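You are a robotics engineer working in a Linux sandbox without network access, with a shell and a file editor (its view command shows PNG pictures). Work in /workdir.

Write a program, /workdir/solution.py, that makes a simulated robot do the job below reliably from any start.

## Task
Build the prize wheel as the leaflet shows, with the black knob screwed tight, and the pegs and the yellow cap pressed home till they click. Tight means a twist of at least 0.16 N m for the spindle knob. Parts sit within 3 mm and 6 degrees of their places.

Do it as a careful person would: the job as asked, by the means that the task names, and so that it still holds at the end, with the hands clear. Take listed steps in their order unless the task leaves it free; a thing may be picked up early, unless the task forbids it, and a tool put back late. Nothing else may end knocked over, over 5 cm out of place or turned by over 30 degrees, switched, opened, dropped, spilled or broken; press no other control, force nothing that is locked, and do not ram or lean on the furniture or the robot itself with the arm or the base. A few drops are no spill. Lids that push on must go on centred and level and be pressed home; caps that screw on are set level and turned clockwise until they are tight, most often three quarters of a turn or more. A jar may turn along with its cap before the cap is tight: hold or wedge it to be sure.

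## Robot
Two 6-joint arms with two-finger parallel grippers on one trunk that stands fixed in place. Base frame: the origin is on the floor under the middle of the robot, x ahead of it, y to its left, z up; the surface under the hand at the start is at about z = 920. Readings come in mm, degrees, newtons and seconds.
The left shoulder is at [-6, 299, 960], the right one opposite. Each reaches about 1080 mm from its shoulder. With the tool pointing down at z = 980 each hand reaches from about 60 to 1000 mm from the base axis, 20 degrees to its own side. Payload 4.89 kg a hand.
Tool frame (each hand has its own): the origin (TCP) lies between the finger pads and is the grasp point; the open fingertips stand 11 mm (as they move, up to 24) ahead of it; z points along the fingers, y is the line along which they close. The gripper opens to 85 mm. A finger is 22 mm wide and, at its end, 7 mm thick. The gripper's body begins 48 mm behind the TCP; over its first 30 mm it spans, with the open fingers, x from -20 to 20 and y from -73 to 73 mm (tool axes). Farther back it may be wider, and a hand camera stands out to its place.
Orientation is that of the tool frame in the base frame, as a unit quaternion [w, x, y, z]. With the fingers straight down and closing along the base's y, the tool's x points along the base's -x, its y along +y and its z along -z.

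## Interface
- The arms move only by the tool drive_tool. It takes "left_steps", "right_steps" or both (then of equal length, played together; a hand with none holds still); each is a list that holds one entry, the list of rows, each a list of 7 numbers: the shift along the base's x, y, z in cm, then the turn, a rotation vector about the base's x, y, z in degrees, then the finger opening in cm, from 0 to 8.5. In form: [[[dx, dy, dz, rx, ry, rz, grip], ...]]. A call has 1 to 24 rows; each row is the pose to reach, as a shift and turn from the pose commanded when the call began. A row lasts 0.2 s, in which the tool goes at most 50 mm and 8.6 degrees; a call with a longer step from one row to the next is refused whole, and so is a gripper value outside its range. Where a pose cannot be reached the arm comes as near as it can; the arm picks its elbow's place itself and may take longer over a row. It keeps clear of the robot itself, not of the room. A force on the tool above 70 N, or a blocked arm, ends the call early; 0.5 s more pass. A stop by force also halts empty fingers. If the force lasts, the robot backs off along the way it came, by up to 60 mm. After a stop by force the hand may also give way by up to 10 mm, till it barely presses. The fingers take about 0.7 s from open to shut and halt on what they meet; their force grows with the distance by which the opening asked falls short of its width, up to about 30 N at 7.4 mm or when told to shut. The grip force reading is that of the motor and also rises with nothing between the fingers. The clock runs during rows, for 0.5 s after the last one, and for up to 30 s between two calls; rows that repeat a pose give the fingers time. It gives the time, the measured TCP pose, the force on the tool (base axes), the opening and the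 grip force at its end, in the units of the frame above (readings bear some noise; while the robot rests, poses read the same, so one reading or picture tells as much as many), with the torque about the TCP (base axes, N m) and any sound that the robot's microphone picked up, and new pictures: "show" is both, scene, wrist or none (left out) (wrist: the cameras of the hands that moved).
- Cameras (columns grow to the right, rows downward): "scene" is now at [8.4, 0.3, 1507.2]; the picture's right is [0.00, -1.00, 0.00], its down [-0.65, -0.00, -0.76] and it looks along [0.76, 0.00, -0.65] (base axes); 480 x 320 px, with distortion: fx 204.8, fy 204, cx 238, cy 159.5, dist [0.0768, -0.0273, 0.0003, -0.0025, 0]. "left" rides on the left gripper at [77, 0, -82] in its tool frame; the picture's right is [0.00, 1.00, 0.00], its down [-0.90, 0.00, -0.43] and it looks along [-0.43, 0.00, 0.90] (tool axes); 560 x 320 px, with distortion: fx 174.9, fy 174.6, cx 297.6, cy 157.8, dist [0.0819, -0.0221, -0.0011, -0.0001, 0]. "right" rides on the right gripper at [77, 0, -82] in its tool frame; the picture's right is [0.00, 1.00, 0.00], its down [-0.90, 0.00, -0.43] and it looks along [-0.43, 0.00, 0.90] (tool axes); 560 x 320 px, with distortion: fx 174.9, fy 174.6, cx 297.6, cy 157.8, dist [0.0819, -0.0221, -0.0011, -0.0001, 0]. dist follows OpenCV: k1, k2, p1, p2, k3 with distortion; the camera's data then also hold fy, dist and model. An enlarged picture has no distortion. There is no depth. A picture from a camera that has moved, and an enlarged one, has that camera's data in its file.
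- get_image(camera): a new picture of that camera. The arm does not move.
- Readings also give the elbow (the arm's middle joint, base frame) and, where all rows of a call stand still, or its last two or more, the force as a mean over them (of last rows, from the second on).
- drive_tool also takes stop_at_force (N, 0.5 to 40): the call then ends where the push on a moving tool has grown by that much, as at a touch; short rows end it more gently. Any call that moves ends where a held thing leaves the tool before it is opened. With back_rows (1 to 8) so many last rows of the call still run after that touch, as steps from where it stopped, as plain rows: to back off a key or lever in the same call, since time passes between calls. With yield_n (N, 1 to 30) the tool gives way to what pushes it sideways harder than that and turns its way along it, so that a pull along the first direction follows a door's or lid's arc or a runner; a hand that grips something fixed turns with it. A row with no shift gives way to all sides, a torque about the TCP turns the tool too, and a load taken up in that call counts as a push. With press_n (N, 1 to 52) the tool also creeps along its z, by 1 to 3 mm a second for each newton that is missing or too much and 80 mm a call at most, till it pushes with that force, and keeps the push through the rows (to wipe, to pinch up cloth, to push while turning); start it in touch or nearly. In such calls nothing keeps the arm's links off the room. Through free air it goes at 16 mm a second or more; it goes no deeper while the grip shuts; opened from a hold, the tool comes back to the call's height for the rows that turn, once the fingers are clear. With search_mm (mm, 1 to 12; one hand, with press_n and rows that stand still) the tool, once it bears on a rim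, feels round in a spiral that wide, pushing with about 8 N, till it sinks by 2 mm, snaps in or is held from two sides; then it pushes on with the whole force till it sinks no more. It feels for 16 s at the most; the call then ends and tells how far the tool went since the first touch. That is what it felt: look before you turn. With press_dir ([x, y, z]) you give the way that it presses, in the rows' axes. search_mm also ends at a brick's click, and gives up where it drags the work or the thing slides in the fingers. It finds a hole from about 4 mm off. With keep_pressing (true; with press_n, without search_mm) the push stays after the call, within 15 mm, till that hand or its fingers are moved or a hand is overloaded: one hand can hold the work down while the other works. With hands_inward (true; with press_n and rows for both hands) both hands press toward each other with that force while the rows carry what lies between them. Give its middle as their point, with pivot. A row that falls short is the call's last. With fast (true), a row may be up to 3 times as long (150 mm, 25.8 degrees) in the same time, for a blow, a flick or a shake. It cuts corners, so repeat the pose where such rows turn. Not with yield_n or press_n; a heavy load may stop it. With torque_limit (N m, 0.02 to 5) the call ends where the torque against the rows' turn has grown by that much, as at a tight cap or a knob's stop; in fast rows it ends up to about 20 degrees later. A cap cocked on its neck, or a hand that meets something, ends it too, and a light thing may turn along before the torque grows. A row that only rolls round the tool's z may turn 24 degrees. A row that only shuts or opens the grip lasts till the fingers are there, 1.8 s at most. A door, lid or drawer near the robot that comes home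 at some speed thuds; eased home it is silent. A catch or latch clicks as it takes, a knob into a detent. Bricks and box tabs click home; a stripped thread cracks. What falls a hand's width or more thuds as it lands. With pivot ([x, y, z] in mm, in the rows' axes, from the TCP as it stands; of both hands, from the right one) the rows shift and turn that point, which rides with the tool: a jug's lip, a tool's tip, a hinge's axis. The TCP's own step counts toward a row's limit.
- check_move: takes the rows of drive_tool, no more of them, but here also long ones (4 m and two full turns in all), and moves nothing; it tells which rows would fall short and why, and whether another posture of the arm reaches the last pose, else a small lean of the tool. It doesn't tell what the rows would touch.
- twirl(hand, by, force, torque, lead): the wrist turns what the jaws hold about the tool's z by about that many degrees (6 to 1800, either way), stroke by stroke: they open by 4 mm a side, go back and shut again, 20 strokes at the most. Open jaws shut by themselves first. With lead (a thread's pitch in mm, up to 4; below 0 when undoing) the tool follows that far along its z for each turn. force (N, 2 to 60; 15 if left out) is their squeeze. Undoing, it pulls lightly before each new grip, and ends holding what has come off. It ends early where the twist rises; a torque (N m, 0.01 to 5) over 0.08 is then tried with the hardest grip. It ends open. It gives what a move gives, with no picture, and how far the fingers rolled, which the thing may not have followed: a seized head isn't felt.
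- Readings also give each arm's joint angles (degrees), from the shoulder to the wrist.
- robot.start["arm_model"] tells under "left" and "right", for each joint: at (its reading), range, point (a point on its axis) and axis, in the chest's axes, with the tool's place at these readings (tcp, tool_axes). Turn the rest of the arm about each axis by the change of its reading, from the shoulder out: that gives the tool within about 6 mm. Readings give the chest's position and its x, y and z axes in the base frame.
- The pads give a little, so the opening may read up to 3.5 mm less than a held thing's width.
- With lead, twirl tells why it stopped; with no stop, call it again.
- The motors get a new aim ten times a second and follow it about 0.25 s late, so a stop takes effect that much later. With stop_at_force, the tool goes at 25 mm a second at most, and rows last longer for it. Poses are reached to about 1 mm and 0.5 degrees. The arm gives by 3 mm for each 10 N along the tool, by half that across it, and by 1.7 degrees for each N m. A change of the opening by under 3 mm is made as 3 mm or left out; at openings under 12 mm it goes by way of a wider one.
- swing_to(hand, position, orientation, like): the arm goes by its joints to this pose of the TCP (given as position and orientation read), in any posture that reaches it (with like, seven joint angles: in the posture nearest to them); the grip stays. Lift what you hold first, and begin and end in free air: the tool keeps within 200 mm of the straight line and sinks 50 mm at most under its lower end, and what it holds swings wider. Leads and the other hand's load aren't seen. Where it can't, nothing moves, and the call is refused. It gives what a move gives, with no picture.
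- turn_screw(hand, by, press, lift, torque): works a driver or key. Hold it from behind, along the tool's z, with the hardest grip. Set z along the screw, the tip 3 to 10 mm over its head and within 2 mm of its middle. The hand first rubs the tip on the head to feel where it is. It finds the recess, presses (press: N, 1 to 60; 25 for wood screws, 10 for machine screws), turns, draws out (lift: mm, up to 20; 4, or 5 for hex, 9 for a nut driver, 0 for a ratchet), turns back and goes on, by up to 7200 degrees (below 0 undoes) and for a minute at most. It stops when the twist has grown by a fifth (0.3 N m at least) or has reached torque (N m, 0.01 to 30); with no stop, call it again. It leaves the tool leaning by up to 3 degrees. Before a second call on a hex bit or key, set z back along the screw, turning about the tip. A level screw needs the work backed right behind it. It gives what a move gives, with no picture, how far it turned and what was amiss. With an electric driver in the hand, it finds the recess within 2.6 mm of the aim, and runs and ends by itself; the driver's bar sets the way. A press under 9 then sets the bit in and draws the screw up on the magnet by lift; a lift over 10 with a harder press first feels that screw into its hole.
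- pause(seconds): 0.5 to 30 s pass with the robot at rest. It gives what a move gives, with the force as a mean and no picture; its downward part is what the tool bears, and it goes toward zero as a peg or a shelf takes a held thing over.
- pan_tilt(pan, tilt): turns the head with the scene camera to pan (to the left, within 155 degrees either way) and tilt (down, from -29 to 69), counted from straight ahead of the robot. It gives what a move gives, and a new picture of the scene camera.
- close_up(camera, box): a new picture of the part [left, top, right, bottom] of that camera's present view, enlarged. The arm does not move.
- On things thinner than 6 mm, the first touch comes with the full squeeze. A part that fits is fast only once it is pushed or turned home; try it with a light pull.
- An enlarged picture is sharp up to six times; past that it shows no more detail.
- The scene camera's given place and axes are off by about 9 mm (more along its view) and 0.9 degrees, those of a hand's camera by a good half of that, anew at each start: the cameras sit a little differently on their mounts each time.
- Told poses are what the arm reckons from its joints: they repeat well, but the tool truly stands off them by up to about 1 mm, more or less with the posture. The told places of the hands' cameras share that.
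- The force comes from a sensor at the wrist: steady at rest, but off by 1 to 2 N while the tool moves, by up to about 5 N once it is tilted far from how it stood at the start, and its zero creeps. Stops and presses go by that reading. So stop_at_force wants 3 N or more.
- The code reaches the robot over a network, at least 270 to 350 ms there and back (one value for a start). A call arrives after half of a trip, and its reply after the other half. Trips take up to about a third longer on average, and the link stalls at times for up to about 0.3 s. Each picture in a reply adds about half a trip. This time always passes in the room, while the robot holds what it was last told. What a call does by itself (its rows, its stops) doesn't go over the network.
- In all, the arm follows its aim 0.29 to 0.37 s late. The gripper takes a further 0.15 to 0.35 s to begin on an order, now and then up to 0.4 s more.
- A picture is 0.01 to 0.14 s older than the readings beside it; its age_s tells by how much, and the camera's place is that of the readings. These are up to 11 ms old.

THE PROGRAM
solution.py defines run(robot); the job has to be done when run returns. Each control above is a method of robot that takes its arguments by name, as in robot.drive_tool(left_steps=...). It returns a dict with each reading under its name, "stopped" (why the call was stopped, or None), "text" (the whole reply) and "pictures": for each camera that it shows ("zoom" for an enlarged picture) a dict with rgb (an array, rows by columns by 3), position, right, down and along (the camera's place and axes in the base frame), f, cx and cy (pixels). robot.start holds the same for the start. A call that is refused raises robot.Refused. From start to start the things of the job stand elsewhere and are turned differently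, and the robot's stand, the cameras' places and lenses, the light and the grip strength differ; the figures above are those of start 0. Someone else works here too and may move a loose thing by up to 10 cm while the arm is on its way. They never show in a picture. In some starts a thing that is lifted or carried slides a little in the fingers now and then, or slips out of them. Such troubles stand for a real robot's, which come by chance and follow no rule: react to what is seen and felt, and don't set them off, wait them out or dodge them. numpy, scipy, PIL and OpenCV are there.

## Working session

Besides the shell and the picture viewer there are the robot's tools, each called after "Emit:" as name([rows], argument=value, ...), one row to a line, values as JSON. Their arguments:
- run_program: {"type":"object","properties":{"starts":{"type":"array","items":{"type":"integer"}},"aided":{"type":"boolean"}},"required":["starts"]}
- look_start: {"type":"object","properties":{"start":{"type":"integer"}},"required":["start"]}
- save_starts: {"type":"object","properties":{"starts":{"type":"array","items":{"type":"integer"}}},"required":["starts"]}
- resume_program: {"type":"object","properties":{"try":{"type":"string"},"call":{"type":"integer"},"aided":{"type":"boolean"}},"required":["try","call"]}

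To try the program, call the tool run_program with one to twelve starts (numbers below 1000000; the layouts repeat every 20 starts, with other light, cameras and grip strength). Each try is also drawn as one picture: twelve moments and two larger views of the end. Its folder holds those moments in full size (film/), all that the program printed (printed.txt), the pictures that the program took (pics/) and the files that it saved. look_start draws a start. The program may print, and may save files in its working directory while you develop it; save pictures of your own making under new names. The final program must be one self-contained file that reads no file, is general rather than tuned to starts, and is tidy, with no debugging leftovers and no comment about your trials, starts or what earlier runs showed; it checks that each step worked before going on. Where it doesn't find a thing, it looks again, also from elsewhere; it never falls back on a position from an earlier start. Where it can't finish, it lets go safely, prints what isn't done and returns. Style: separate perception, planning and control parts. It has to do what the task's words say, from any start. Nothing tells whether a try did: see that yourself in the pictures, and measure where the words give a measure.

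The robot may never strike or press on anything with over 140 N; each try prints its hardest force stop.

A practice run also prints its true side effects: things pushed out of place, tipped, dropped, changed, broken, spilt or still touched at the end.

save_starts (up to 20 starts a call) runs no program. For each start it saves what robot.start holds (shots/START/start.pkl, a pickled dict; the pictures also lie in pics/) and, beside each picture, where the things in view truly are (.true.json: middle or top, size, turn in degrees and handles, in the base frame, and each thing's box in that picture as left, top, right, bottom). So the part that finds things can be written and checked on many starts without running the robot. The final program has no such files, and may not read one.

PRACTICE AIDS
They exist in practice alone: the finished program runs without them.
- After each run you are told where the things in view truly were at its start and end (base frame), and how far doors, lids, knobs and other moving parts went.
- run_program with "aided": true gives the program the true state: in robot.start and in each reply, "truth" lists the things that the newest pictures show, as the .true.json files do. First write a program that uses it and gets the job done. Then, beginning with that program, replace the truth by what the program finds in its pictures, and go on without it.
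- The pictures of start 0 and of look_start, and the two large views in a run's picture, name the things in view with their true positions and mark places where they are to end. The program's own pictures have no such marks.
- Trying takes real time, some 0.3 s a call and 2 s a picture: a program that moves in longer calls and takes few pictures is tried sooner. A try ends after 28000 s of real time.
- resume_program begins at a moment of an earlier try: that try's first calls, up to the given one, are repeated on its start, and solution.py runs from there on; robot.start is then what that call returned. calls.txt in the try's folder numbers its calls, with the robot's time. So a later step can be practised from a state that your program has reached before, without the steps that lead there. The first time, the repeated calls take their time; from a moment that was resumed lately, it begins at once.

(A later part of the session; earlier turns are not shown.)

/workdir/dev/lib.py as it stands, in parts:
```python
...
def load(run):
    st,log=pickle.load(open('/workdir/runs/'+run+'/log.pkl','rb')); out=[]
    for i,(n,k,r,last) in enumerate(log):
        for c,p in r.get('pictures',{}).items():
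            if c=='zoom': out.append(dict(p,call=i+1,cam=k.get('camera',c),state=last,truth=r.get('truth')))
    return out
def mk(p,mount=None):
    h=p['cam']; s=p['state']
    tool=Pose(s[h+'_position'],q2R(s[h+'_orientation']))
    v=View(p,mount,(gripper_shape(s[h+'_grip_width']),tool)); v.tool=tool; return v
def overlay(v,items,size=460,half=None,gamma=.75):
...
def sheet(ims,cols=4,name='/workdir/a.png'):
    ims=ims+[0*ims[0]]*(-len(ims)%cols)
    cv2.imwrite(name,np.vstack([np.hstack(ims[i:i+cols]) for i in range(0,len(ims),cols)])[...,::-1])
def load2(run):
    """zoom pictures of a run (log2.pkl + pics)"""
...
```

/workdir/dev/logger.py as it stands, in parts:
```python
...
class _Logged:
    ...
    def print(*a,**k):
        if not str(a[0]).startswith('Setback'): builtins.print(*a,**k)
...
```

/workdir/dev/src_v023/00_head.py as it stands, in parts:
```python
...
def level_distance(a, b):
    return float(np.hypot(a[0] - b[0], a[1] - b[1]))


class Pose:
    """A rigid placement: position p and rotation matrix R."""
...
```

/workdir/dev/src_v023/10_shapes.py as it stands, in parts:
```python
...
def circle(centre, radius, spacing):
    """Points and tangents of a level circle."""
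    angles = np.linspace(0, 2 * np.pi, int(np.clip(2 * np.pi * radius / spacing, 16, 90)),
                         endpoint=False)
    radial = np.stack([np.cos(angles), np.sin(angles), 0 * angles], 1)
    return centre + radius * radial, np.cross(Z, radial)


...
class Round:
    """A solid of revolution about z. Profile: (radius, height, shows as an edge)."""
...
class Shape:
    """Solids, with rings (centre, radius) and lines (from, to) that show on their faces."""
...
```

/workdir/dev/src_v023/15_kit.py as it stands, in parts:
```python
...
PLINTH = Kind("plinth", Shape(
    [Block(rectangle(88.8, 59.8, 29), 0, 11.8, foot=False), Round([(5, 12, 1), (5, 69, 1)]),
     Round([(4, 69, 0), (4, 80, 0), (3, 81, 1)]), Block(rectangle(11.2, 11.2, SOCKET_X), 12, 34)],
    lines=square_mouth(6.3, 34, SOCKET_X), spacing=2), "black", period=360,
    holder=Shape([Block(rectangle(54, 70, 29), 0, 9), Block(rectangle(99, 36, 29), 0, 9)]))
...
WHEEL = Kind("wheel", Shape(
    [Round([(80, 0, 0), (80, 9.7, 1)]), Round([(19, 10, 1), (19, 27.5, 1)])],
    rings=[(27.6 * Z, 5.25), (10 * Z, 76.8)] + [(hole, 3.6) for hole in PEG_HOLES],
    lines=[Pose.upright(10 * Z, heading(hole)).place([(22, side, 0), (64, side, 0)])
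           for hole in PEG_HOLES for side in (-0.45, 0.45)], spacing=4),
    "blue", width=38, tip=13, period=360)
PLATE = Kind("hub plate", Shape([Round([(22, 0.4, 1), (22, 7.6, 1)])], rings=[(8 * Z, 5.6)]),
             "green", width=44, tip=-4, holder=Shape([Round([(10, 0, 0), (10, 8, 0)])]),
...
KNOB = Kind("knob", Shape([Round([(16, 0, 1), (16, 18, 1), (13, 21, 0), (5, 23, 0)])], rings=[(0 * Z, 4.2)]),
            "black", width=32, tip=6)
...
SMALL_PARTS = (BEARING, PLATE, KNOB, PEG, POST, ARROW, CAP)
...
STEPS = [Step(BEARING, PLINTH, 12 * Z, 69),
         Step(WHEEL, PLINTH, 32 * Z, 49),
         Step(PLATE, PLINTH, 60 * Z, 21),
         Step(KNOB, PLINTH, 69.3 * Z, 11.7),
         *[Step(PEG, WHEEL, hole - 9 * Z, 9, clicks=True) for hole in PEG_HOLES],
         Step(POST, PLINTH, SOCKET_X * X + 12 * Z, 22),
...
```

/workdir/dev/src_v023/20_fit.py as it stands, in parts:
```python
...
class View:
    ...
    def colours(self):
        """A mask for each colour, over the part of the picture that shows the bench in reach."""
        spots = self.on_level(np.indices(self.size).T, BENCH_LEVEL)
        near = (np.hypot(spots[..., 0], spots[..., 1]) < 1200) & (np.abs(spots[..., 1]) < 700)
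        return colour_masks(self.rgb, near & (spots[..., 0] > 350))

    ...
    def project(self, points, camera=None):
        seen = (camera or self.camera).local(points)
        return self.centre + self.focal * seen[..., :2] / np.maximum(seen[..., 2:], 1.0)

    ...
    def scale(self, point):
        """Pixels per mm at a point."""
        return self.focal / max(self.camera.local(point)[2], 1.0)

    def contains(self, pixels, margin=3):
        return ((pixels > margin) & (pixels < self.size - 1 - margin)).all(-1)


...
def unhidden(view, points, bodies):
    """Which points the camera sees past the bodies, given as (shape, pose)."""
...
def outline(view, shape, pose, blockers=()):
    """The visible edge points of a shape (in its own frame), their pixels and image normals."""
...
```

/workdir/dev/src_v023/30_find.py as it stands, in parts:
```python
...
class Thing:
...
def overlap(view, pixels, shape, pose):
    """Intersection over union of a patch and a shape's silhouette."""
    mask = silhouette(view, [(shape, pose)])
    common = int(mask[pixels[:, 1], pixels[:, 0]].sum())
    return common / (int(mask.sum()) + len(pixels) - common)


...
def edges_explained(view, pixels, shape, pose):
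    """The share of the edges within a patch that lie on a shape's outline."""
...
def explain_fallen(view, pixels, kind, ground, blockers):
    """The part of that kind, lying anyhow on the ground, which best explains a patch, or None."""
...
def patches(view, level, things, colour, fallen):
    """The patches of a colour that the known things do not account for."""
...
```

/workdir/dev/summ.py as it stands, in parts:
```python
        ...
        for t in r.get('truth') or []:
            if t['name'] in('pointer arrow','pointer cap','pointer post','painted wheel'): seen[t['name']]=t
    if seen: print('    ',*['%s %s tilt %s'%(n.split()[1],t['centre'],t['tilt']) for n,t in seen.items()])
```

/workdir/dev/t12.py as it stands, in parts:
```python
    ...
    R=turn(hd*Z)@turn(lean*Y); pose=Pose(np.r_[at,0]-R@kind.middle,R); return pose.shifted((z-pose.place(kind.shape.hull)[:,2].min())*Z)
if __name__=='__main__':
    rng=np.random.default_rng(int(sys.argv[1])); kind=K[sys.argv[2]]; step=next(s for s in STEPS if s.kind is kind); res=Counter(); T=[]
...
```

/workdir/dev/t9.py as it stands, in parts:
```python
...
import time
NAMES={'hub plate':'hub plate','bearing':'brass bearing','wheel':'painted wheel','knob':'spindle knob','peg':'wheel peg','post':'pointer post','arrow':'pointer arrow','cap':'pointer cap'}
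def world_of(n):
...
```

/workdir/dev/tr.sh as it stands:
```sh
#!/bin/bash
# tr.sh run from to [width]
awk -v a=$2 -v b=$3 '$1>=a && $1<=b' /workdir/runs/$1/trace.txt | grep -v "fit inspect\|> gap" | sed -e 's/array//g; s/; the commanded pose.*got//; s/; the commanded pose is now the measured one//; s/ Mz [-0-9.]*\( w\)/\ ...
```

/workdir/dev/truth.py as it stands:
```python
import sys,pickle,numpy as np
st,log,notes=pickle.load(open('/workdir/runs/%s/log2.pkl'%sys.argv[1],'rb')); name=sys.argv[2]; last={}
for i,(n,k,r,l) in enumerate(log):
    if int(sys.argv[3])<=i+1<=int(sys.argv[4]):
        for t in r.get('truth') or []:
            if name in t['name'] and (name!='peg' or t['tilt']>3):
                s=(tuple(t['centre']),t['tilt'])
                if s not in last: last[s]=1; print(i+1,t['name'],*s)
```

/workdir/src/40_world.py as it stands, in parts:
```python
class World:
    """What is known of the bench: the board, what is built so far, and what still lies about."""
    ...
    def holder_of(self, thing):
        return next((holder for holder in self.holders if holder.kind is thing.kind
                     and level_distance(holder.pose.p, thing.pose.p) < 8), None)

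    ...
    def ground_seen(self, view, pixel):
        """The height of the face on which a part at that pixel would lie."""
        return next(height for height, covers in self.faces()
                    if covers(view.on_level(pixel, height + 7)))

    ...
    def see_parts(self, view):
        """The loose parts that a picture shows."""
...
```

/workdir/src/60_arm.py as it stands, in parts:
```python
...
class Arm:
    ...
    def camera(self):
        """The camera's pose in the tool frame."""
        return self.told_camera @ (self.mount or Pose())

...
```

```bash
cd /workdir/dev; cat > ev.py <<'EOF'
"""ev.py tag [kinds] [runs...] : stray perception on recorded pictures"""
import os; os.environ['OMP_NUM_THREADS']='1'; os.environ['OPENBLAS_NUM_THREADS']='1'
from lib import *
import time, multiprocessing as mp
cv2.setNumThreads(1)
K={k.name:k for k in (PLINTH,WHEEL)+SMALL_PARTS}
TN={'brass bearing':'bearing','painted wheel':'wheel','hub plate':'hub plate','pointer post':'post','pointer arrow':'arrow','wheel peg':'peg','spindle knob':'knob','pointer cap':'cap'}
def world_of(s):
    w=World(); w.level=s['level']; w.board=(Pose(*s['board'][:2]),*s['board'][2:]); w.strays={K[n] for n in s['strays']}
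    for n in('built','loose','holders'): setattr(w,n,[Thing(K[a],Pose(p,R),sc,set_down=sd) for a,p,R,sc,sd in s[n]])
    return w
_C={}
def data(run):
    if run not in _C:
        _C.clear(); _C[run]=(load2(run)[1],pickle.load(open('/workdir/runs/%s/snaps.pkl'%run,'rb')))
    return _C[run]
def case(run,i):
    P,S=data(run); s=S[i]; p=P[s['pic']]
    return s,world_of(s),mk(p,Pose(*s['mount'])),p
def bypic(run,pic):
    P,S=data(run); return case(run,next(i for i,s in enumerate(S) if s['pic']==pic))
def truths(p,w): return [(TN[t['name']],np.array(t['centre'])+(w.level-940)*Z,t['tilt'],t['yaw']) for t in p['truth'] if t['name'] in TN]
def one(a):
    run,i,kinds=a; s,w,v,p=case(run,i); out=[]
    wanted={st.kind.name for st in STEPS[len(w.built)-1:]}&set(s['strays'])&kinds
    if not wanted: return out
    T=truths(p,w); t0=time.time()
    if s['what']=='measure':
        th=s['thing']
        if th[0] not in wanted: return out
        thing=next(t for t in w.loose if t.kind.name==th[0] and np.allclose(t.pose.p,th[1]))
        if hasattr(w,'see_closely'):
            pose=w.see_closely(v,thing); F=[Thing(thing.kind,pose)] if pose else []
        else:
            if thing.set_down or w.holder_of(thing) and thing.pose.lean<3.5: return out
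            F=[t for t in w.see_parts(v) if t.kind is thing.kind and level_distance(t.centre,thing.centre)<15][:1]
        want=[t for t in T if t[0]==th[0] and level_distance(t[1],thing.centre)<15]
    else:
        F=[t for t in w.see_parts(v) if t.kind.name in wanted]
        want=[t for t in T if t[0] in wanted and not any(b.kind.name==t[0] and np.linalg.norm(b.centre-t[1])<5 for b in w.built) and v.contains(v.project(t[1]),14*v.scale(t[1])) and unhidden(v,t[1]+8*np.array([X,-X,Y,-Y,Z]),v.hand+[b.body for b in w.built if np.linalg.norm(b.centre-t[1])>20]).mean()>.7]
    dt=time.time()-t0
    for n,c,tilt,yaw in want:
        f=min((t for t in F if t.kind.name==n),key=lambda t:level_distance(t.centre,c),default=None)
        ok=f and level_distance(f.centre,c)<12
        laid=tilt<4 and any(h.kind.name==n and level_distance(h.pose.p,c)<9 for h in w.holders)
        lean=ok and (min(abs(f.pose.lean-tilt),abs(180-f.pose.lean-tilt)) if K[n].two_sided else abs(f.pose.lean-tilt))
        out.append(dict(run=run,pic=s['pic'],what=s['what'],name=n,c=c,tilt=tilt,yaw=yaw,laid=laid,res='miss' if not ok else 'ok' if lean<12 and level_distance(f.centre,c)<4.5 else 'off',found=ok and (f.centre,f.pose.R,f.score),dt=dt))
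    for f in F:
        if not any(t[0]==f.kind.name and level_distance(t[1],f.centre)<12 for t in T):
            out.append(dict(run=run,pic=s['pic'],what=s['what'],name=f.kind.name,c=f.centre,tilt=round(f.pose.lean),laid=False,res='phantom',found=(f.centre,f.pose.R,f.score),dt=dt))
    return out
def job(a): return sum((one((a[0],i,a[1])) for i in range(len(data(a[0])[1]))),[])
def report(R):
    C=Counter((r['name'],r['what'],r['res']) for r in R if not r['laid'] or r['res']!='ok')
    for n in sorted({r['name'] for r in R}): print(n.ljust(10),*['%s: '%w+' '.join('%s %d'%(x,C[n,w,x]) for x in('ok','off','miss','phantom'))+' |' for w in('notice','measure')])
    print('time mean/max',np.mean([r['dt'] for r in R]).round(1),round(max(r['dt'] for r in R),1))
if __name__=='__main__':
    kinds=set(sys.argv[2].replace('plate','hub plate').split(',')) if len(sys.argv)>2 and sys.argv[2]!='all' else set(K)
    runs=sorted(d.split('/')[-2] for pat in (sys.argv[3:] or ['']) for d in glob.glob('/workdir/runs/%s*/snaps.pkl'%pat))
    with mp.Pool(2) as pool: R=sum(pool.map(job,[(r,kinds) for r in runs],1),[])
    pickle.dump(R,open('ev_%s.pkl'%sys.argv[1],'wb')); report(R)
EOF
time python ev.py base
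```

```text
Still running in the background as job /tmp/bash_jobs.1000/777533b7fa97 (pid 6727).
```

```bash
cd /workdir/dev; cat /tmp/bash_jobs.1000/777533b7fa97/std*; cat > evl.py <<'EOF'
import pickle,sys,numpy as np
from collections import defaultdict
R=pickle.load(open('ev_%s.pkl'%sys.argv[1],'rb')); G=defaultdict(list)
for r in R:
    if r['name'].split()[-1] in sys.argv[2].split(',') or sys.argv[2]=='all':
        key=next((k for k in G if k[:2]==(r['run'],r['name']) and k[2]==(r['res']=='phantom') and np.linalg.norm(np.array(k[3])-r['c'])<(20 if k[2] else 5)),(r['run'],r['name'],r['res']=='phantom',tuple(r['c'].round().astype(int).tolist()),r['tilt']))
        G[key].append(r)
for k,v in G.items():
    if any(r['res']!='ok' for r in v) and not (all(r['laid'] for r in v) and len(sys.argv)<4):
        print(k[0][-2:],k[1],'PH' if k[2] else '',*k[3],'t%d'%k[4],'ok',sum(r['res']=='ok' for r in v),*['%s%d%s'%(r['res'][0] if r['res']!='phantom' else '',r['pic'],'*'*(r['what']=='measure'))+('/%.2f'%r['found'][2])*(k[2]) for r in v if r['res']!='ok'][:9])
EOF
python evl.py base all
```

```text
real	24m51.889s
user	37m31.391s
sys	0m4.540s
arrow      notice: ok 2 off 0 miss 0 phantom 0 | measure: ok 0 off 0 miss 0 phantom 0 |
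bearing    notice: ok 12 off 3 miss 1 phantom 0 | measure: ok 6 off 0 miss 0 phantom 0 |
cap        notice: ok 8 off 4 miss 0 phantom 0 | measure: ok 7 off 0 miss 0 phantom 0 |
hub plate  notice: ok 0 off 0 miss 0 phantom 0 | measure: ok 0 off 0 miss 0 phantom 0 |
knob       notice: ok 20 off 4 miss 11 phantom 0 | measure: ok 7 off 0 miss 6 phantom 0 |
peg        notice: ok 79 off 8 miss 88 phantom 57 | measure: ok 37 off 1 miss 3 phantom 0 |
post       notice: ok 19 off 2 miss 63 phantom 26 | measure: ok 7 off 1 miss 5 phantom 1 |
wheel      notice: ok 21 off 0 miss 3 phantom 0 | measure: ok 14 off 0 miss 0 phantom 0 |
time mean/max 5.3 19.8Traceback (most recent call last):
  File "/workdir/dev/evl.py", line 10, in <module>
    print(k[0][-2:],k[1],'PH' if k[2] else '',*k[3],'t%d'%k[4],'ok',sum(r['res']=='ok' for r in v),*['%s%d%s'%(r['res'][0] if r['res']!='phantom' else '',r['pic'],'*'*(r['what']=='measure'))+('/%.2f'%r['found'][2])*(k[2]) for r in v if r['res']!='ok'][:9])
                                                                                                                                                                                                        ~~~~~~~~~~^^^
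TypeError: 'bool' object is not subscriptable
```

```bash
cd /workdir/dev; sed -i "s|+('/%.2f'%r\['found'\]\[2\])\*(k\[2\])|+('/%.2f'%r['found'][2] if k[2] else '')|" evl.py; python evl.py base all
```

```text
40 peg  513 -4 927 t90 ok 0 m49 m54 m61
40 peg  596 10 988 t90 ok 0 m61
40 peg PH 789 261 950 t121 ok 0 61/0.50 68/0.48
40 peg  522 3 927 t90 ok 0 m68 m110 m111 m116 m117 m122 m177 m178 m180
40 peg  396 102 927 t90 ok 2 m68 o110
40 peg PH 731 -27 1070 t68 ok 0 68/0.47
40 peg PH 823 -234 945 t90 ok 0 77/0.47 84/0.48 91/0.49 97/0.53 104/0.48 135/0.53 140/0.50 145/0.50 150/0.47
40 peg PH 843 -369 945 t90 ok 0 77/0.42 84/0.41 97/0.42 150/0.40 157/0.41 165/0.44 197/0.44 220/0.40 241/0.42
40 peg  141 -212 7 t90 ok 0 m79 m80 m86 m87 m106 m110 m116 m117 m119
40 peg  359 39 926 t90 ok 3 m117
40 peg PH 812 -213 955 t60 ok 0 129/0.46
40 peg PH 814 -298 984 t64 ok 0 210/0.43
41 bearing  656 83 954 t27 ok 4 o19 o24
41 knob  635 -106 956 t87 ok 3 m59* m61 o63 o64
41 knob  680 -136 956 t86 ok 5 m67 m68* m70 m72 m75* m77 m79 m80
41 peg PH 872 205 927 t90 ok 0 114/0.43 119/0.41
41 peg  448 -203 928 t90 ok 2 m138*
42 wheel  646 156 999 t38 ok 3 m38
42 peg  662 171 987 t90 ok 4 m68 m81 m83 m84* m92 m116 m118 m120
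42 peg PH 884 299 945 t90 ok 0 68/0.45
42 peg  592 -37 946 t90 ok 3 o81
42 peg PH 691 210 945 t90 ok 0 81/0.51 103/0.52 111/0.48
42 peg PH 953 166 925 t90 ok 0 81/0.42
42 peg  667 173 987 t91 ok 1 m103 m105 m106* m111
42 peg PH 678 188 956 t131 ok 0 105/0.42
42 peg PH 676 225 946 t90 ok 0 118/0.44
42 peg  612 196 946 t90 ok 3 m127
42 post  757 15 951 t103 ok 2 o145
42 post  717 94 987 t90 ok 0 m151 m153 m155 m156 m157 m160 m162 o163 m164
42 post PH 732 56 958 t90 ok 0 156/0.43
42 post PH 727 -276 904 t69 ok 0 164/0.44
42 post PH 698 103 987 t90 ok 0 164/0.43 165/0.47 166*/0.45
42 post  646 281 945 t90 ok 8 o171*
42 cap  716 -50 949 t87 ok 2 o193
42 cap  607 242 948 t87 ok 5 o210
42 cap  604 310 948 t87 ok 2 o206
43 bearing  736 228 950 t5 ok 0 o13
43 knob  582 57 992 t180 ok 2 o42
43 knob  567 251 954 t89 ok 6 m45 m46* m52 m56* m58 o61 m62* m64
43 peg PH 565 136 996 t100 ok 0 83/0.41 118/0.42
43 peg  581 -92 945 t90 ok 3 m100
43 peg PH 598 -107 912 t76 ok 0 100/0.72
43 peg  616 -27 946 t90 ok 3 m118
43 peg PH 631 -51 916 t107 ok 0 118/0.66
43 peg  611 -1 946 t90 ok 2 o128
43 peg PH 570 149 975 t107 ok 0 128/0.49
44 bearing  660 -34 961 t0 ok 3 m19
44 wheel  645 22 994 t33 ok 3 m45 m47
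44 peg  680 -151 948 t90 ok 2 o110
44 cap  729 -230 949 t0 ok 2 o161
45 peg PH 726 -282 926 t90 ok 0 42/0.42
45 peg PH 838 -282 926 t90 ok 0 42/0.42
45 peg  601 -189 956 t180 ok 0 m56 m57 o61 m65 o78 o83 o84*
45 peg PH 686 -195 1044 t42 ok 0 56/0.50
45 peg PH 863 -135 934 t165 ok 0 65/0.40
45 peg  364 -22 927 t90 ok 4 m105
45 peg  624 -175 947 t90 ok 3 m87
45 peg PH 390 -34 940 t61 ok 0 105/0.42
45 peg  446 -36 927 t90 ok 1 m112 m120 m127 m129 m131 o137 m138
45 peg PH 477 246 927 t90 ok 0 112/0.43
45 peg PH 553 113 954 t66 ok 0 120/0.41
45 peg PH 740 314 985 t115 ok 0 131/0.43
45 post  669 -44 980 t0 ok 5 m161 m162* m163 m165 m168 m169* m171 m173 m176
45 post PH 692 -107 946 t90 ok 0 173/0.53 178/0.45 183/0.51 188/0.43 193/0.47 198/0.48 205/0.52 210/0.52 215/0.47
45 post PH 837 -309 928 t90 ok 0 198/0.49
45 post PH 756 -106 980 t0 ok 0 217/0.46 268/0.47
45 post PH 680 -74 977 t95 ok 0 228/0.40
45 post PH 859 -152 929 t90 ok 0 268/0.40
```

```bash
cd /workdir/dev; cat > crop.py <<'EOF'
"""crop.py run:pic:x,y,z[:half_mm] ... -> a.png"""
from ev import *
ims=[]
for a in sys.argv[1:]:
    if a.startswith('--'): continue
    f=a.split(':'); run=glob.glob('/workdir/runs/%s'%(f[0] if 'start' in f[0] else '023_start'+f[0]))[0].split('/')[-1]
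    s,w,v,p=bypic(run,int(f[1])); c=np.array(eval(f[2]),float); half=float(f[3]) if len(f)>3 else 28
    px=v.project(c); h=half*v.scale(c); N=300; k=N/2/h
    M=np.array([[k,0,N/2-k*px[0]],[0,k,N/2-k*px[1]]])
    im=cv2.warpAffine((255*(v.rgb/255.)**.75).astype(np.uint8),M,(N,N),flags=cv2.INTER_CUBIC)
    cv2.putText(im,'%s %s %.1fpx/mm'%(f[0][-2:],f[1],v.scale(c)),(4,14),0,.5,(255,0,255),1); ims.append(im)
sheet(ims,int(next((a[2:] for a in sys.argv if a.startswith('--')),4)))
EOF
python crop.py 41:59:635,-106,956 41:68:680,-136,956 41:75:680,-136,956 41:67:680,-136,956 43:46:567,251,954 43:56:567,251,954 43:62:567,251,954 43:45:567,251,954
```

```text
(no output)
```

View /workdir/a.png

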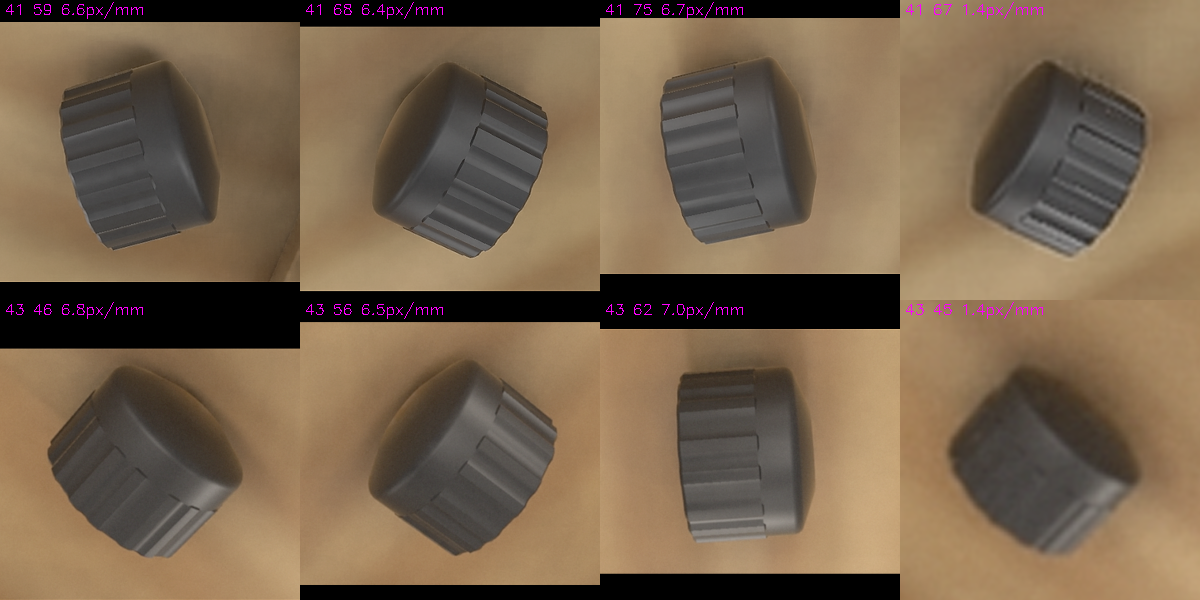

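```bash
cd /workdir/dev; python crop.py 40:49:513,-4,927:40 40:61:596,10,988:40 40:68:522,3,927:40 40:111:522,3,927:40 40:178:522,3,927:40 41:138:448,-203,928 42:68:662,171,987:40 42:84:662,171,987 42:106:667,173,987 45:57:601,-189,956 45:84:601,-189,956 45:120:446,-36,927:40 45:131:446,-36,927:40 42:155:717,94,987:60 42:162:717,94,987:60 45:162:669,-44,980:55 45:163:669,-44,980:60 45:171:669,-44,980:60 43:100:581,-92,945:40 43:118:616,-27,946:40 --5
```

```text
(no output)
```

View /workdir/a.png

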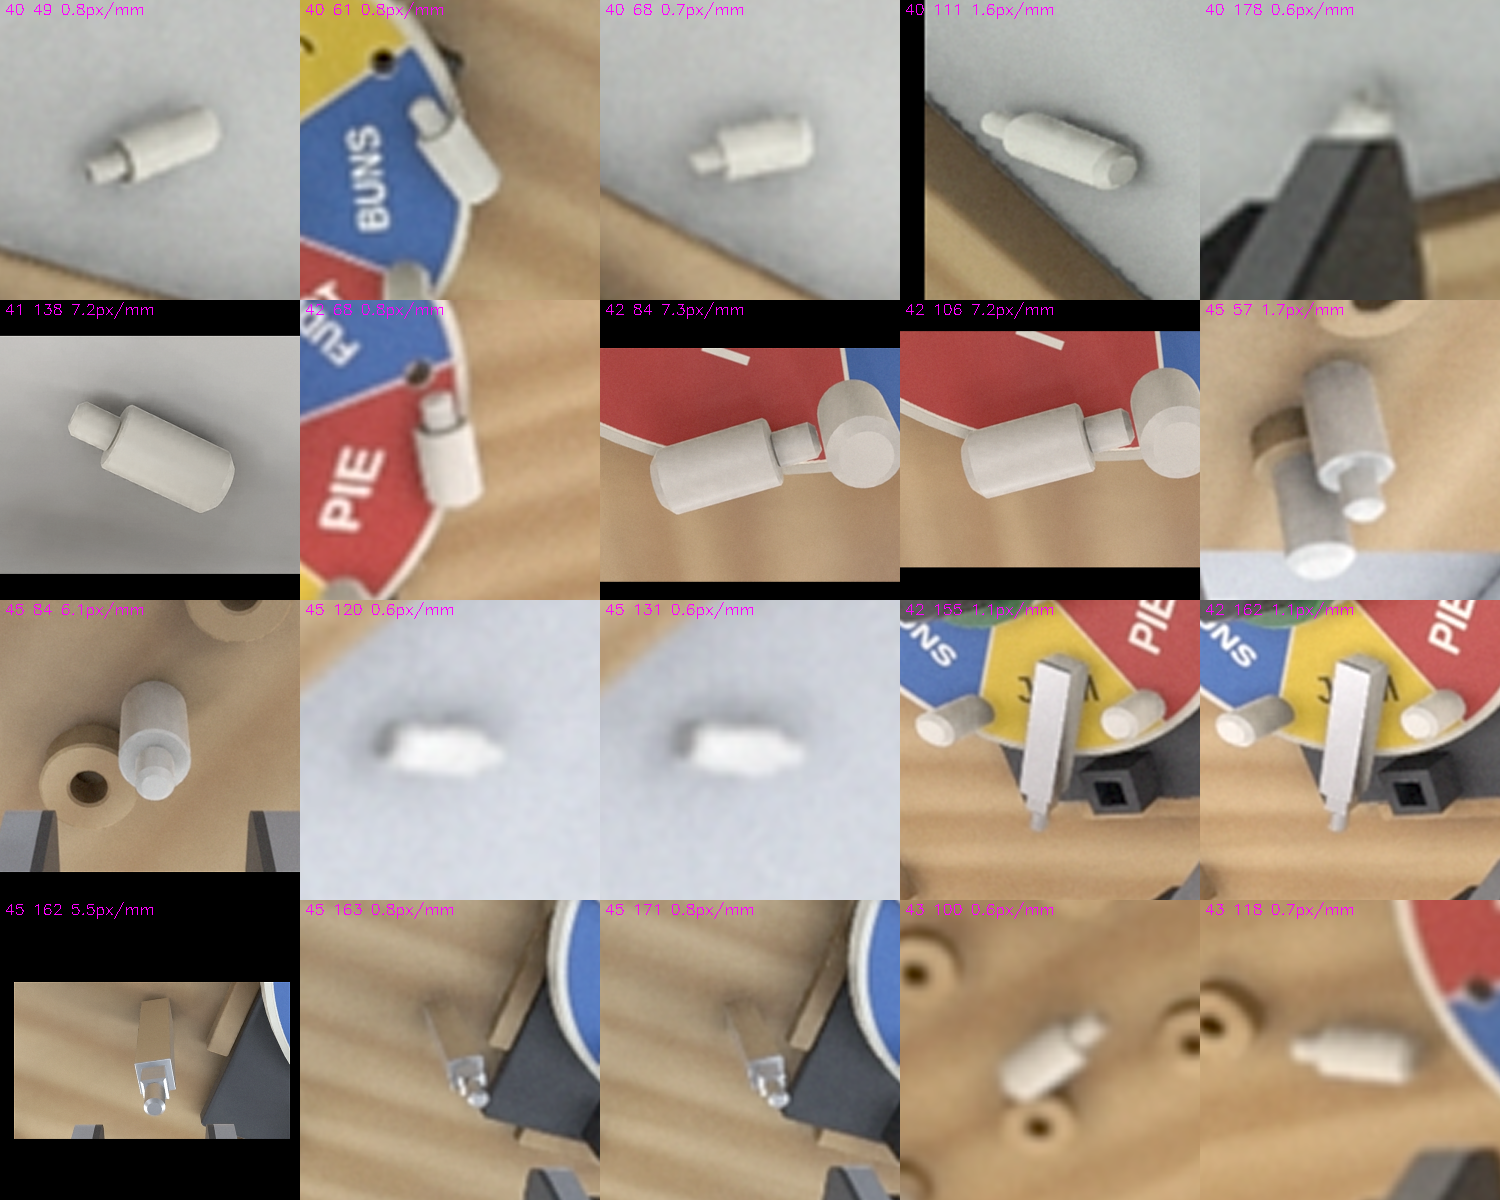

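```bash
cd /workdir/dev; cat > why.py <<'EOF'
"""why.py kind run:pic:x,y,z ... : patches near a point and their scores -> a.png"""
from ev import *
import lib
ims=[]; kind=K[sys.argv[1].replace('plate','hub plate')]
for a in sys.argv[2:]:
    if a.startswith('--'): continue
    f=a.split(':'); run=f[0] if 'start' in f[0] else '023_start'+f[0]
    s,w,v,p=bypic(run,int(f[1])); c=np.array(eval(f[2]),float); half=float(f[3]) if len(f)>3 else 35
    known=w.built+[t for t in w.loose if t.kind is WHEEL]; bl=[t.body for t in known]
    px=v.project(c); h=half*v.scale(c); N=300; k=N/2/h
    M=np.array([[k,0,N/2-k*px[0]],[0,k,N/2-k*px[1]]])
    im=cv2.warpAffine((255*(v.rgb/255.)**.75).astype(np.uint8),M,(N,N),flags=cv2.INTER_CUBIC)
    txt=[]
    for pix in patches(v,w.level,known,kind.colour,True):
        if np.linalg.norm(pix-px,axis=1).min()>15*v.scale(c) or len(pix)>v.scale(c)**2*5000: continue
        m=np.zeros(v.rgb.shape[:2],np.uint8); m[pix[:,1],pix[:,0]]=255
        cv2.drawContours(im,cv2.findContours(np.uint8(cv2.warpAffine(m,M,(N,N))>127),0,1)[0],-1,(255,0,0),1)
        g=w.ground_seen(v,pix.mean(0)); t=explain_fallen(v,pix,kind,g,bl)
        if t:
            o,e=overlap(v,pix,*t.body),edges_explained(v,pix,*t.body)
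            txt.append('g%d %s l%d sc%.2f ov%.2f ee%.2f'%(g,(t.centre-c).round().astype(int),t.pose.lean,t.score,o,e))
            for u in outline(v,*t.body,bl)[1]:
                q=M@[*u,1]; cv2.circle(im,(int(q[0]*8),int(q[1]*8)),7,(0,255,255),-1,cv2.LINE_AA,3)
        else: txt.append('g%d none area %d'%(g,len(pix)/v.scale(c)**2))
    print(f[0][-2:],f[1],' | '.join(txt))
    cv2.putText(im,'%s %s'%(f[0][-2:],f[1]),(4,14),0,.5,(255,0,255),1); ims.append(im)
sheet(ims,int(next((a[2:] for a in sys.argv if a.startswith('--')),5)))
EOF
python why.py peg 40:49:513,-4,927 40:61:596,10,988 40:111:522,3,927 41:138:448,-203,928 42:84:662,171,987 45:120:446,-36,927 43:100:581,-92,945 43:118:616,-27,946 40:97:823,-234,945 40:97:843,-369,945 40:61:789,261,950 42:103:691,210,945 43:128:570,149,975 45:42:726,-282,926 41:114:872,205,927; python - <<'EOF'
import pickle,numpy as np
R=pickle.load(open('ev_base.pkl','rb'))
for n in('peg','post','knob','cap','bearing'):
  for w in('notice','measure'):
    s=[r['found'][2] for r in R if r['name']==n and r['what']==w and r['res']=='ok' and not r['laid']]
    print(n,w,np.percentile(s,[0,10,25,50,75]).round(2))
EOF
```

```text
40 49 
40 61 g981 none area 108
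40 111 g918 [-5  5 -2] l90 sc0.37 ov0.45 ee0.49
41 138 g920 none area 3476 | g920 none area 116
42 84 g938 [ 11  23 -42] l89 sc0.40 ov0.50 ee0.98 | g980 none area 29 | g980 none area 43
45 120 g939 none area 4547
43 100 g938 [ 17 -15 -33] l75 sc0.72 ov0.82 ee0.88 | g938 none area 62
43 118 g938 [ 15 -24 -30] l106 sc0.66 ov0.82 ee0.73
40 97 g938 [ 1 -2  0] l90 sc0.53 ov0.45 ee0.92
40 97 g938 [2 1 0] l90 sc0.42 ov0.41 ee0.94
40 61 g940 [0 0 0] l121 sc0.50 ov0.66 ee0.92
42 103 g938 [2 1 0] l89 sc0.52 ov0.52 ee0.77
43 128 g980 [0 0 0] l106 sc0.49 ov0.62 ee0.55 | g980 none area 24 | g980 none area 60
45 42 g919 [0 0 0] l90 sc0.42 ov0.12 ee0.97
41 114 g920 [-3 -4  0] l90 sc0.41 ov0.51 ee0.72 | g920 [0 0 0] l89 sc0.43 ov0.33 ee0.97
peg notice [0.42 0.54 0.69 0.76 0.81]
peg measure [0.59 0.73 0.79 0.82 0.86]
post notice [0.55 0.57 0.59 0.66 0.71]
post measure [0.58 0.58 0.59 0.63 0.66]
knob notice [0.49 0.5  0.53 0.56 0.62]
knob measure [0.4  0.42 0.44 0.62 0.71]
cap notice [0.62 0.62 0.66 0.71 0.74]
cap measure [0.71 0.72 0.72 0.78 0.85]
bearing notice [0.56 0.57 0.68 0.75 0.79]
bearing measure [0.66 0.72 0.79 0.86 0.93]
```

View /workdir/a.png

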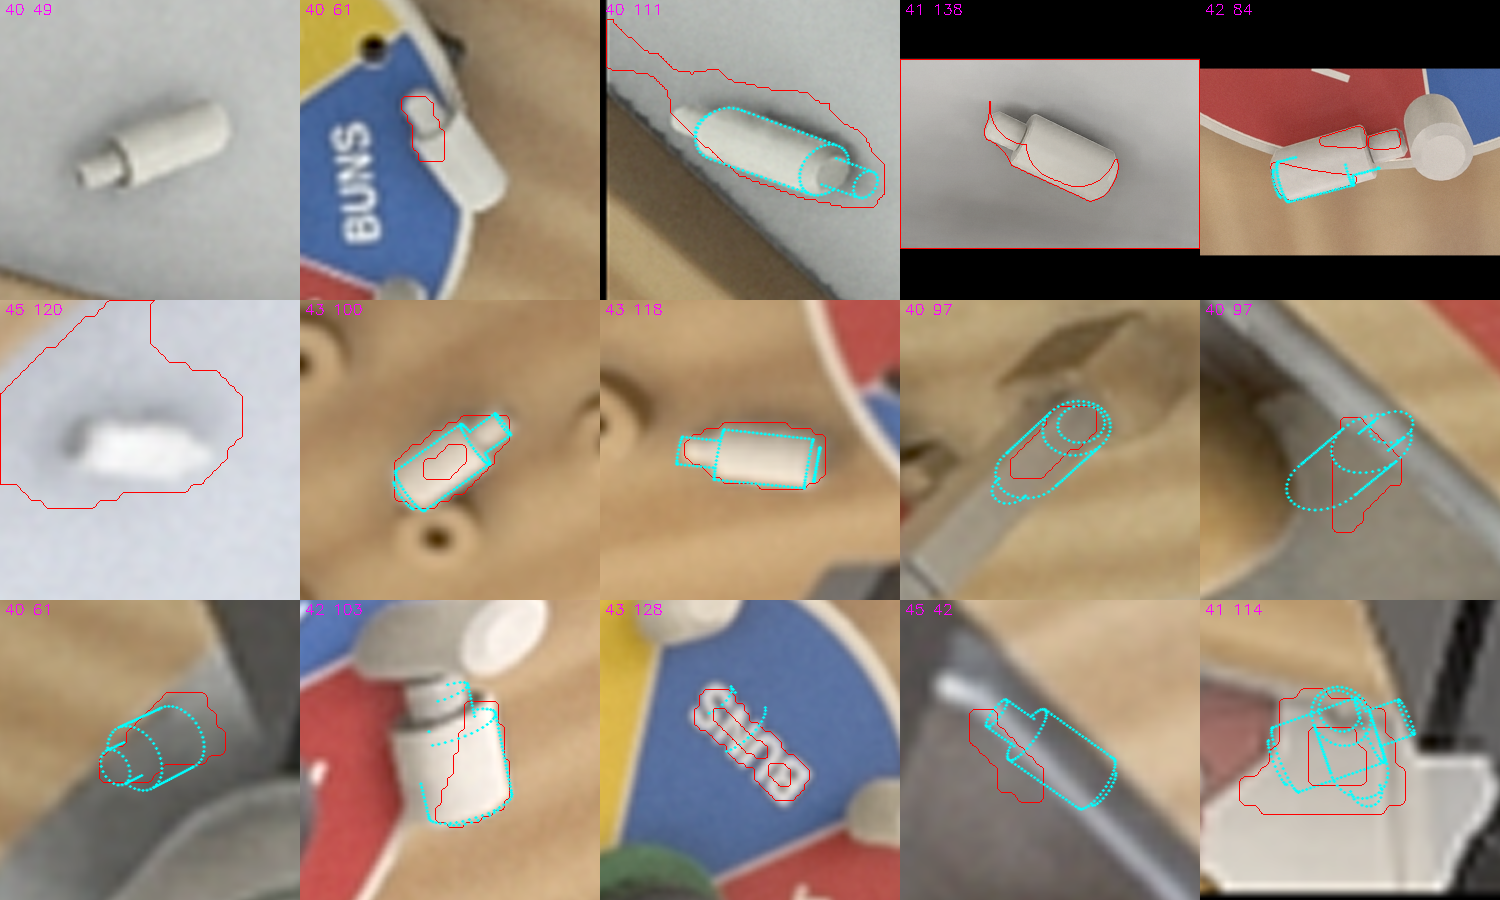

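```bash
cd /workdir/dev; grep -n "pic 15[6-9] \|pic 16[0-2] " ../runs/023_start45/trace.txt | grep -v fit | cut -c1-100; ./tr.sh 023_start45 596 618 150 | grep -v "^[0-9]* [a-z_/]* [lr] \[" | cut -c1-150; python truth.py 023_start45 post 590 1200
```

```text
992:577 pic 156 right fetch/approach
995:578 pic 157 right fetch/approach/measure
1011:590 pic 158 right follow_up/inspect
1015:591 pic 159 right follow_up
1019:593 pic 160 right follow_up/survey
1023:595 pic 161 right fetch/approach
1025:596 pic 162 right fetch/approach/measure
596 pic 162 right fetch/approach/measure
596 !!! SETBACK the post is not where it was
598 pic 163 right choose/search/survey
598 > notice arrow(754,-185,953)l0/0.76 cap(672,-191,948)l0/0.74
601 pic 164 left search/use/inspect
603 pic 165 left choose/search/survey
603 > notice arrow(756,-184,952)l0/0.76 cap(672,-191,948)l0/0.74
605 pic 166 left choose/search/survey
605 > notice arrow(756,-184,952)l0/0.76 cap(672,-191,948)l0/0.74
607 pic 167 left choose/search/survey
607 > notice post(669,-42,979)l0/0.60 arrow(756,-184,952)l0/0.76 cap(672,-191,948)l0/0.74
607 > plan_grip ('post', 'l y90 t0 s0 gap7 direct')
610 pic 168 left fetch/approach
610 > notice post(669,-42,979)l0/0.60 arrow(756,-184,952)l0/0.76 cap(672,-191,948)l0/0.74
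611 pic 169 left fetch/approach/measure
611 !!! SETBACK the post is not where it was
614 pic 170 right search/use/inspect
616 pic 171 right choose/search/survey
616 > notice arrow(754,-185,953)l0/0.75 cap(672,-191,948)l0/0.75
590 pointer post (669.0, -44.0, 980.0) 0
```

```bash
cd /workdir/dev; cat > t20.py <<'EOF'
from ev import *
profs={'old':[(16, 0, 1), (16, 18, 1), (13, 21, 0), (5, 23, 0)],
'a':[(16,0,1),(16,13.5,1),(15.4,13.6,0),(15.4,18.5,0),(14.4,20,1),(2,23,1)],
'b':[(15.8,0,1),(15.8,13.5,1),(15.5,19.2,1),(1,23,0)],
'c':[(15.8,0,1),(15.8,14,1),(15.5,18.7,1),(13.5,20.2,0),(1,23,0)]}
cases=[('41',59,(635,-106,956)),('41',68,(680,-136,956)),('41',75,(680,-136,956)),('43',46,(567,251,954)),('43',56,(567,251,954)),('43',62,(567,251,954))]
ims=[]
for n,pr in profs.items():
    KNOB.shape=Shape([Round(pr)],rings=[(0*Z,4.2)]); res=[]
    for r,pic,c in cases:
        s,w,v,p=bypic('023_start'+r,pic)
        pix=max(patches(v,w.level,w.built,'black',True),key=len)
        t=explain_fallen(v,pix,KNOB,w.level,[])
        o,e=overlap(v,pix,*t.body),edges_explained(v,pix,*t.body)
        res.append('s%.2f o%.2f e%.2f l%d'%(t.score*2/(o+e),o,e,t.pose.lean))
        if n in'ac' and pic in(68,62,46): ims.append(overlay(v,[t.body],400))
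    print(n,*res,sep=' | ')
sheet(ims,3)
EOF
python t20.py
```

```text
old | s0.56 o0.77 e0.43 l89 | s0.52 o0.56 e0.08 l0 | s0.66 o0.73 e0.27 l90 | s0.58 o0.63 e0.34 l26 | s0.52 o0.60 e0.53 l90 | s0.54 o0.59 e0.34 l89
a | s0.71 o0.79 e0.57 l84 | s0.51 o0.63 e0.30 l90 | s0.75 o0.74 e0.45 l84 | s0.45 o0.61 e0.39 l24 | s0.52 o0.61 e0.56 l90 | s0.76 o0.68 e0.48 l90
b | s0.64 o0.80 e0.53 l84 | s0.51 o0.62 e0.33 l94 | s0.69 o0.75 e0.47 l83 | s0.57 o0.63 e0.35 l24 | s0.59 o0.62 e0.57 l90 | s0.67 o0.69 e0.53 l86
c | s0.60 o0.79 e0.49 l84 | s0.51 o0.60 e0.32 l94 | s0.63 o0.73 e0.41 l83 | s0.55 o0.63 e0.35 l26 | s0.59 o0.62 e0.58 l90 | s0.59 o0.69 e0.50 l90
```

View /workdir/a.png

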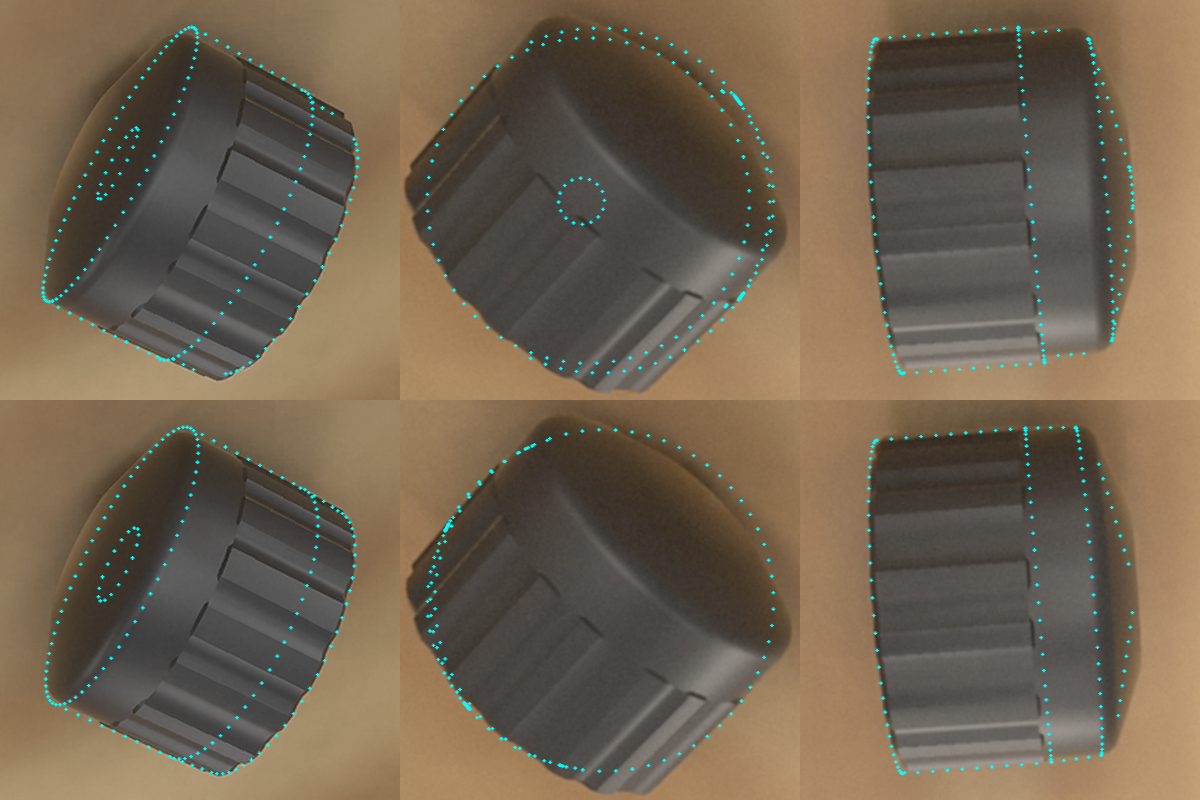

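```bash
cd /workdir/dev; cat > t21.py <<'EOF'
from ev import *
def tones(v):
    logs = np.log(cv2.GaussianBlur(v.rgb.astype(np.float32), (0, 0), 0.8) + 6)
    t = np.stack([logs[..., 0] - logs[..., 1], logs[..., 2] - logs[..., 1], logs[..., 1]], -1)
    woody =(cv2.inRange(t, (0.08, -0.6, 4.2), (0.42, -0.2, 9.0)) > 0)
    return t-(np.median(t[woody], 0) if woody.mean() > 0.015 else np.float32([0.22, -0.35, 4.9]))
cases=[('41',59,(635,-106,956)),('41',68,(680,-136,956)),('43',46,(567,251,954)),('43',56,(567,251,954)),('43',62,(567,251,954)),('41',67,(680,-136,956)),('43',45,(567,251,954)),('43',52,(567,251,954))]
ims=[]
for r,pic,c in cases:
    s,w,v,p=bypic('023_start'+r,pic); t=tones(v); c=np.array(c,float)
    old=v.colours['black']>0
    dark=cv2.inRange(t,np.float32((-0.36,-0.1,-9)),np.float32((0.1,0.58,-0.65)))>0
    im=(255*(v.rgb/255.)**.75).astype(np.uint8)
    im[dark&~old]=im[dark&~old]//2+[127,0,0]; im[old]=im[old]//2+[0,0,127]
    px=v.project(c); h=(30 if v.scale(c)>3 else 90)*v.scale(c); N=300; k=N/2/h
    ims.append(cv2.warpAffine(im,np.array([[k,0,N/2-k*px[0]],[0,k,N/2-k*px[1]]]),(N,N)))
sheet(ims,4)
EOF
python t21.py
```

```text
(no output)
```

View /workdir/a.png

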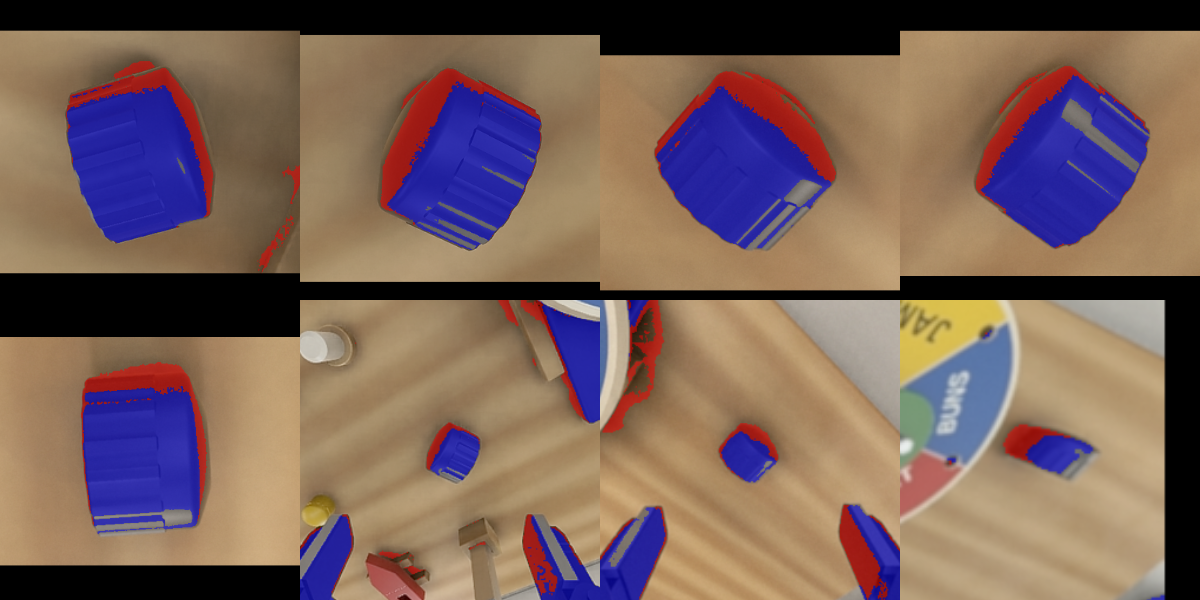

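```bash
cd /workdir/dev; cat > t22.py <<'EOF'
from ev import *
from scipy.ndimage import median_filter
cases=[('40',49,(513,-4,927)),('40',68,(522,3,927)),('40',111,(522,3,927)),('41',138,(448,-203,928)),('45',120,(446,-36,927)),('45',105,(364,-22,927)),('40',117,(359,39,926))]
rows=[[],[],[]]
for r,pic,c in cases:
    s,w,v,p=bypic('023_start'+r,pic); c=np.array(c,float); sc=v.focal/(v.camera.p[2]-w.level)
    mask=v.colours['grey']
    lab=np.where(mask[...,None]>0,v.lab,np.median(v.lab[mask>0],0)).astype(np.float32)
    small=cv2.resize(lab,None,fx=.25/sc,fy=.25/sc,interpolation=cv2.INTER_AREA)
    ex=cv2.GaussianBlur(lab,(0,0),max(.8,.5*sc))-cv2.resize(median_filter(small,(13,13,1)),tuple(v.size))
    px=v.project(c); h=50*v.scale(c); N=210; k=N/2/h; M=np.array([[k,0,N/2-k*px[0]],[0,k,N/2-k*px[1]]])
    g=lambda x:cv2.warpAffine(np.dstack([np.uint8(np.clip(128+x,0,255))]*3),M,(N,N))
    rows[0].append(g(ex[...,0]*10)); rows[1].append(g(ex[...,2]*25)); rows[2].append(g(255*((np.maximum(ex[...,0],0)/6+ex[...,2]/2.5>1)-.5)))
    q=px.astype(int); print(r,pic,ex[q[1],q[0]].round(1),mask[q[1],q[0]])
sheet(sum(rows,[]),len(cases))
EOF
python t22.py
```

```text
40 49 [ 7.9 -0.6  5.7] 1
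40 68 [14.6 -0.3  5.2] 1
40 111 [17.3 -1.   4.8] 1
41 138 [13.2 -0.5  3.8] 1
45 120 [14.3 -0.   5. ] 1
45 105 [ 8.7 -0.9  4.2] 1
40 117 [ 4.6 -0.6  4.9] 1
```

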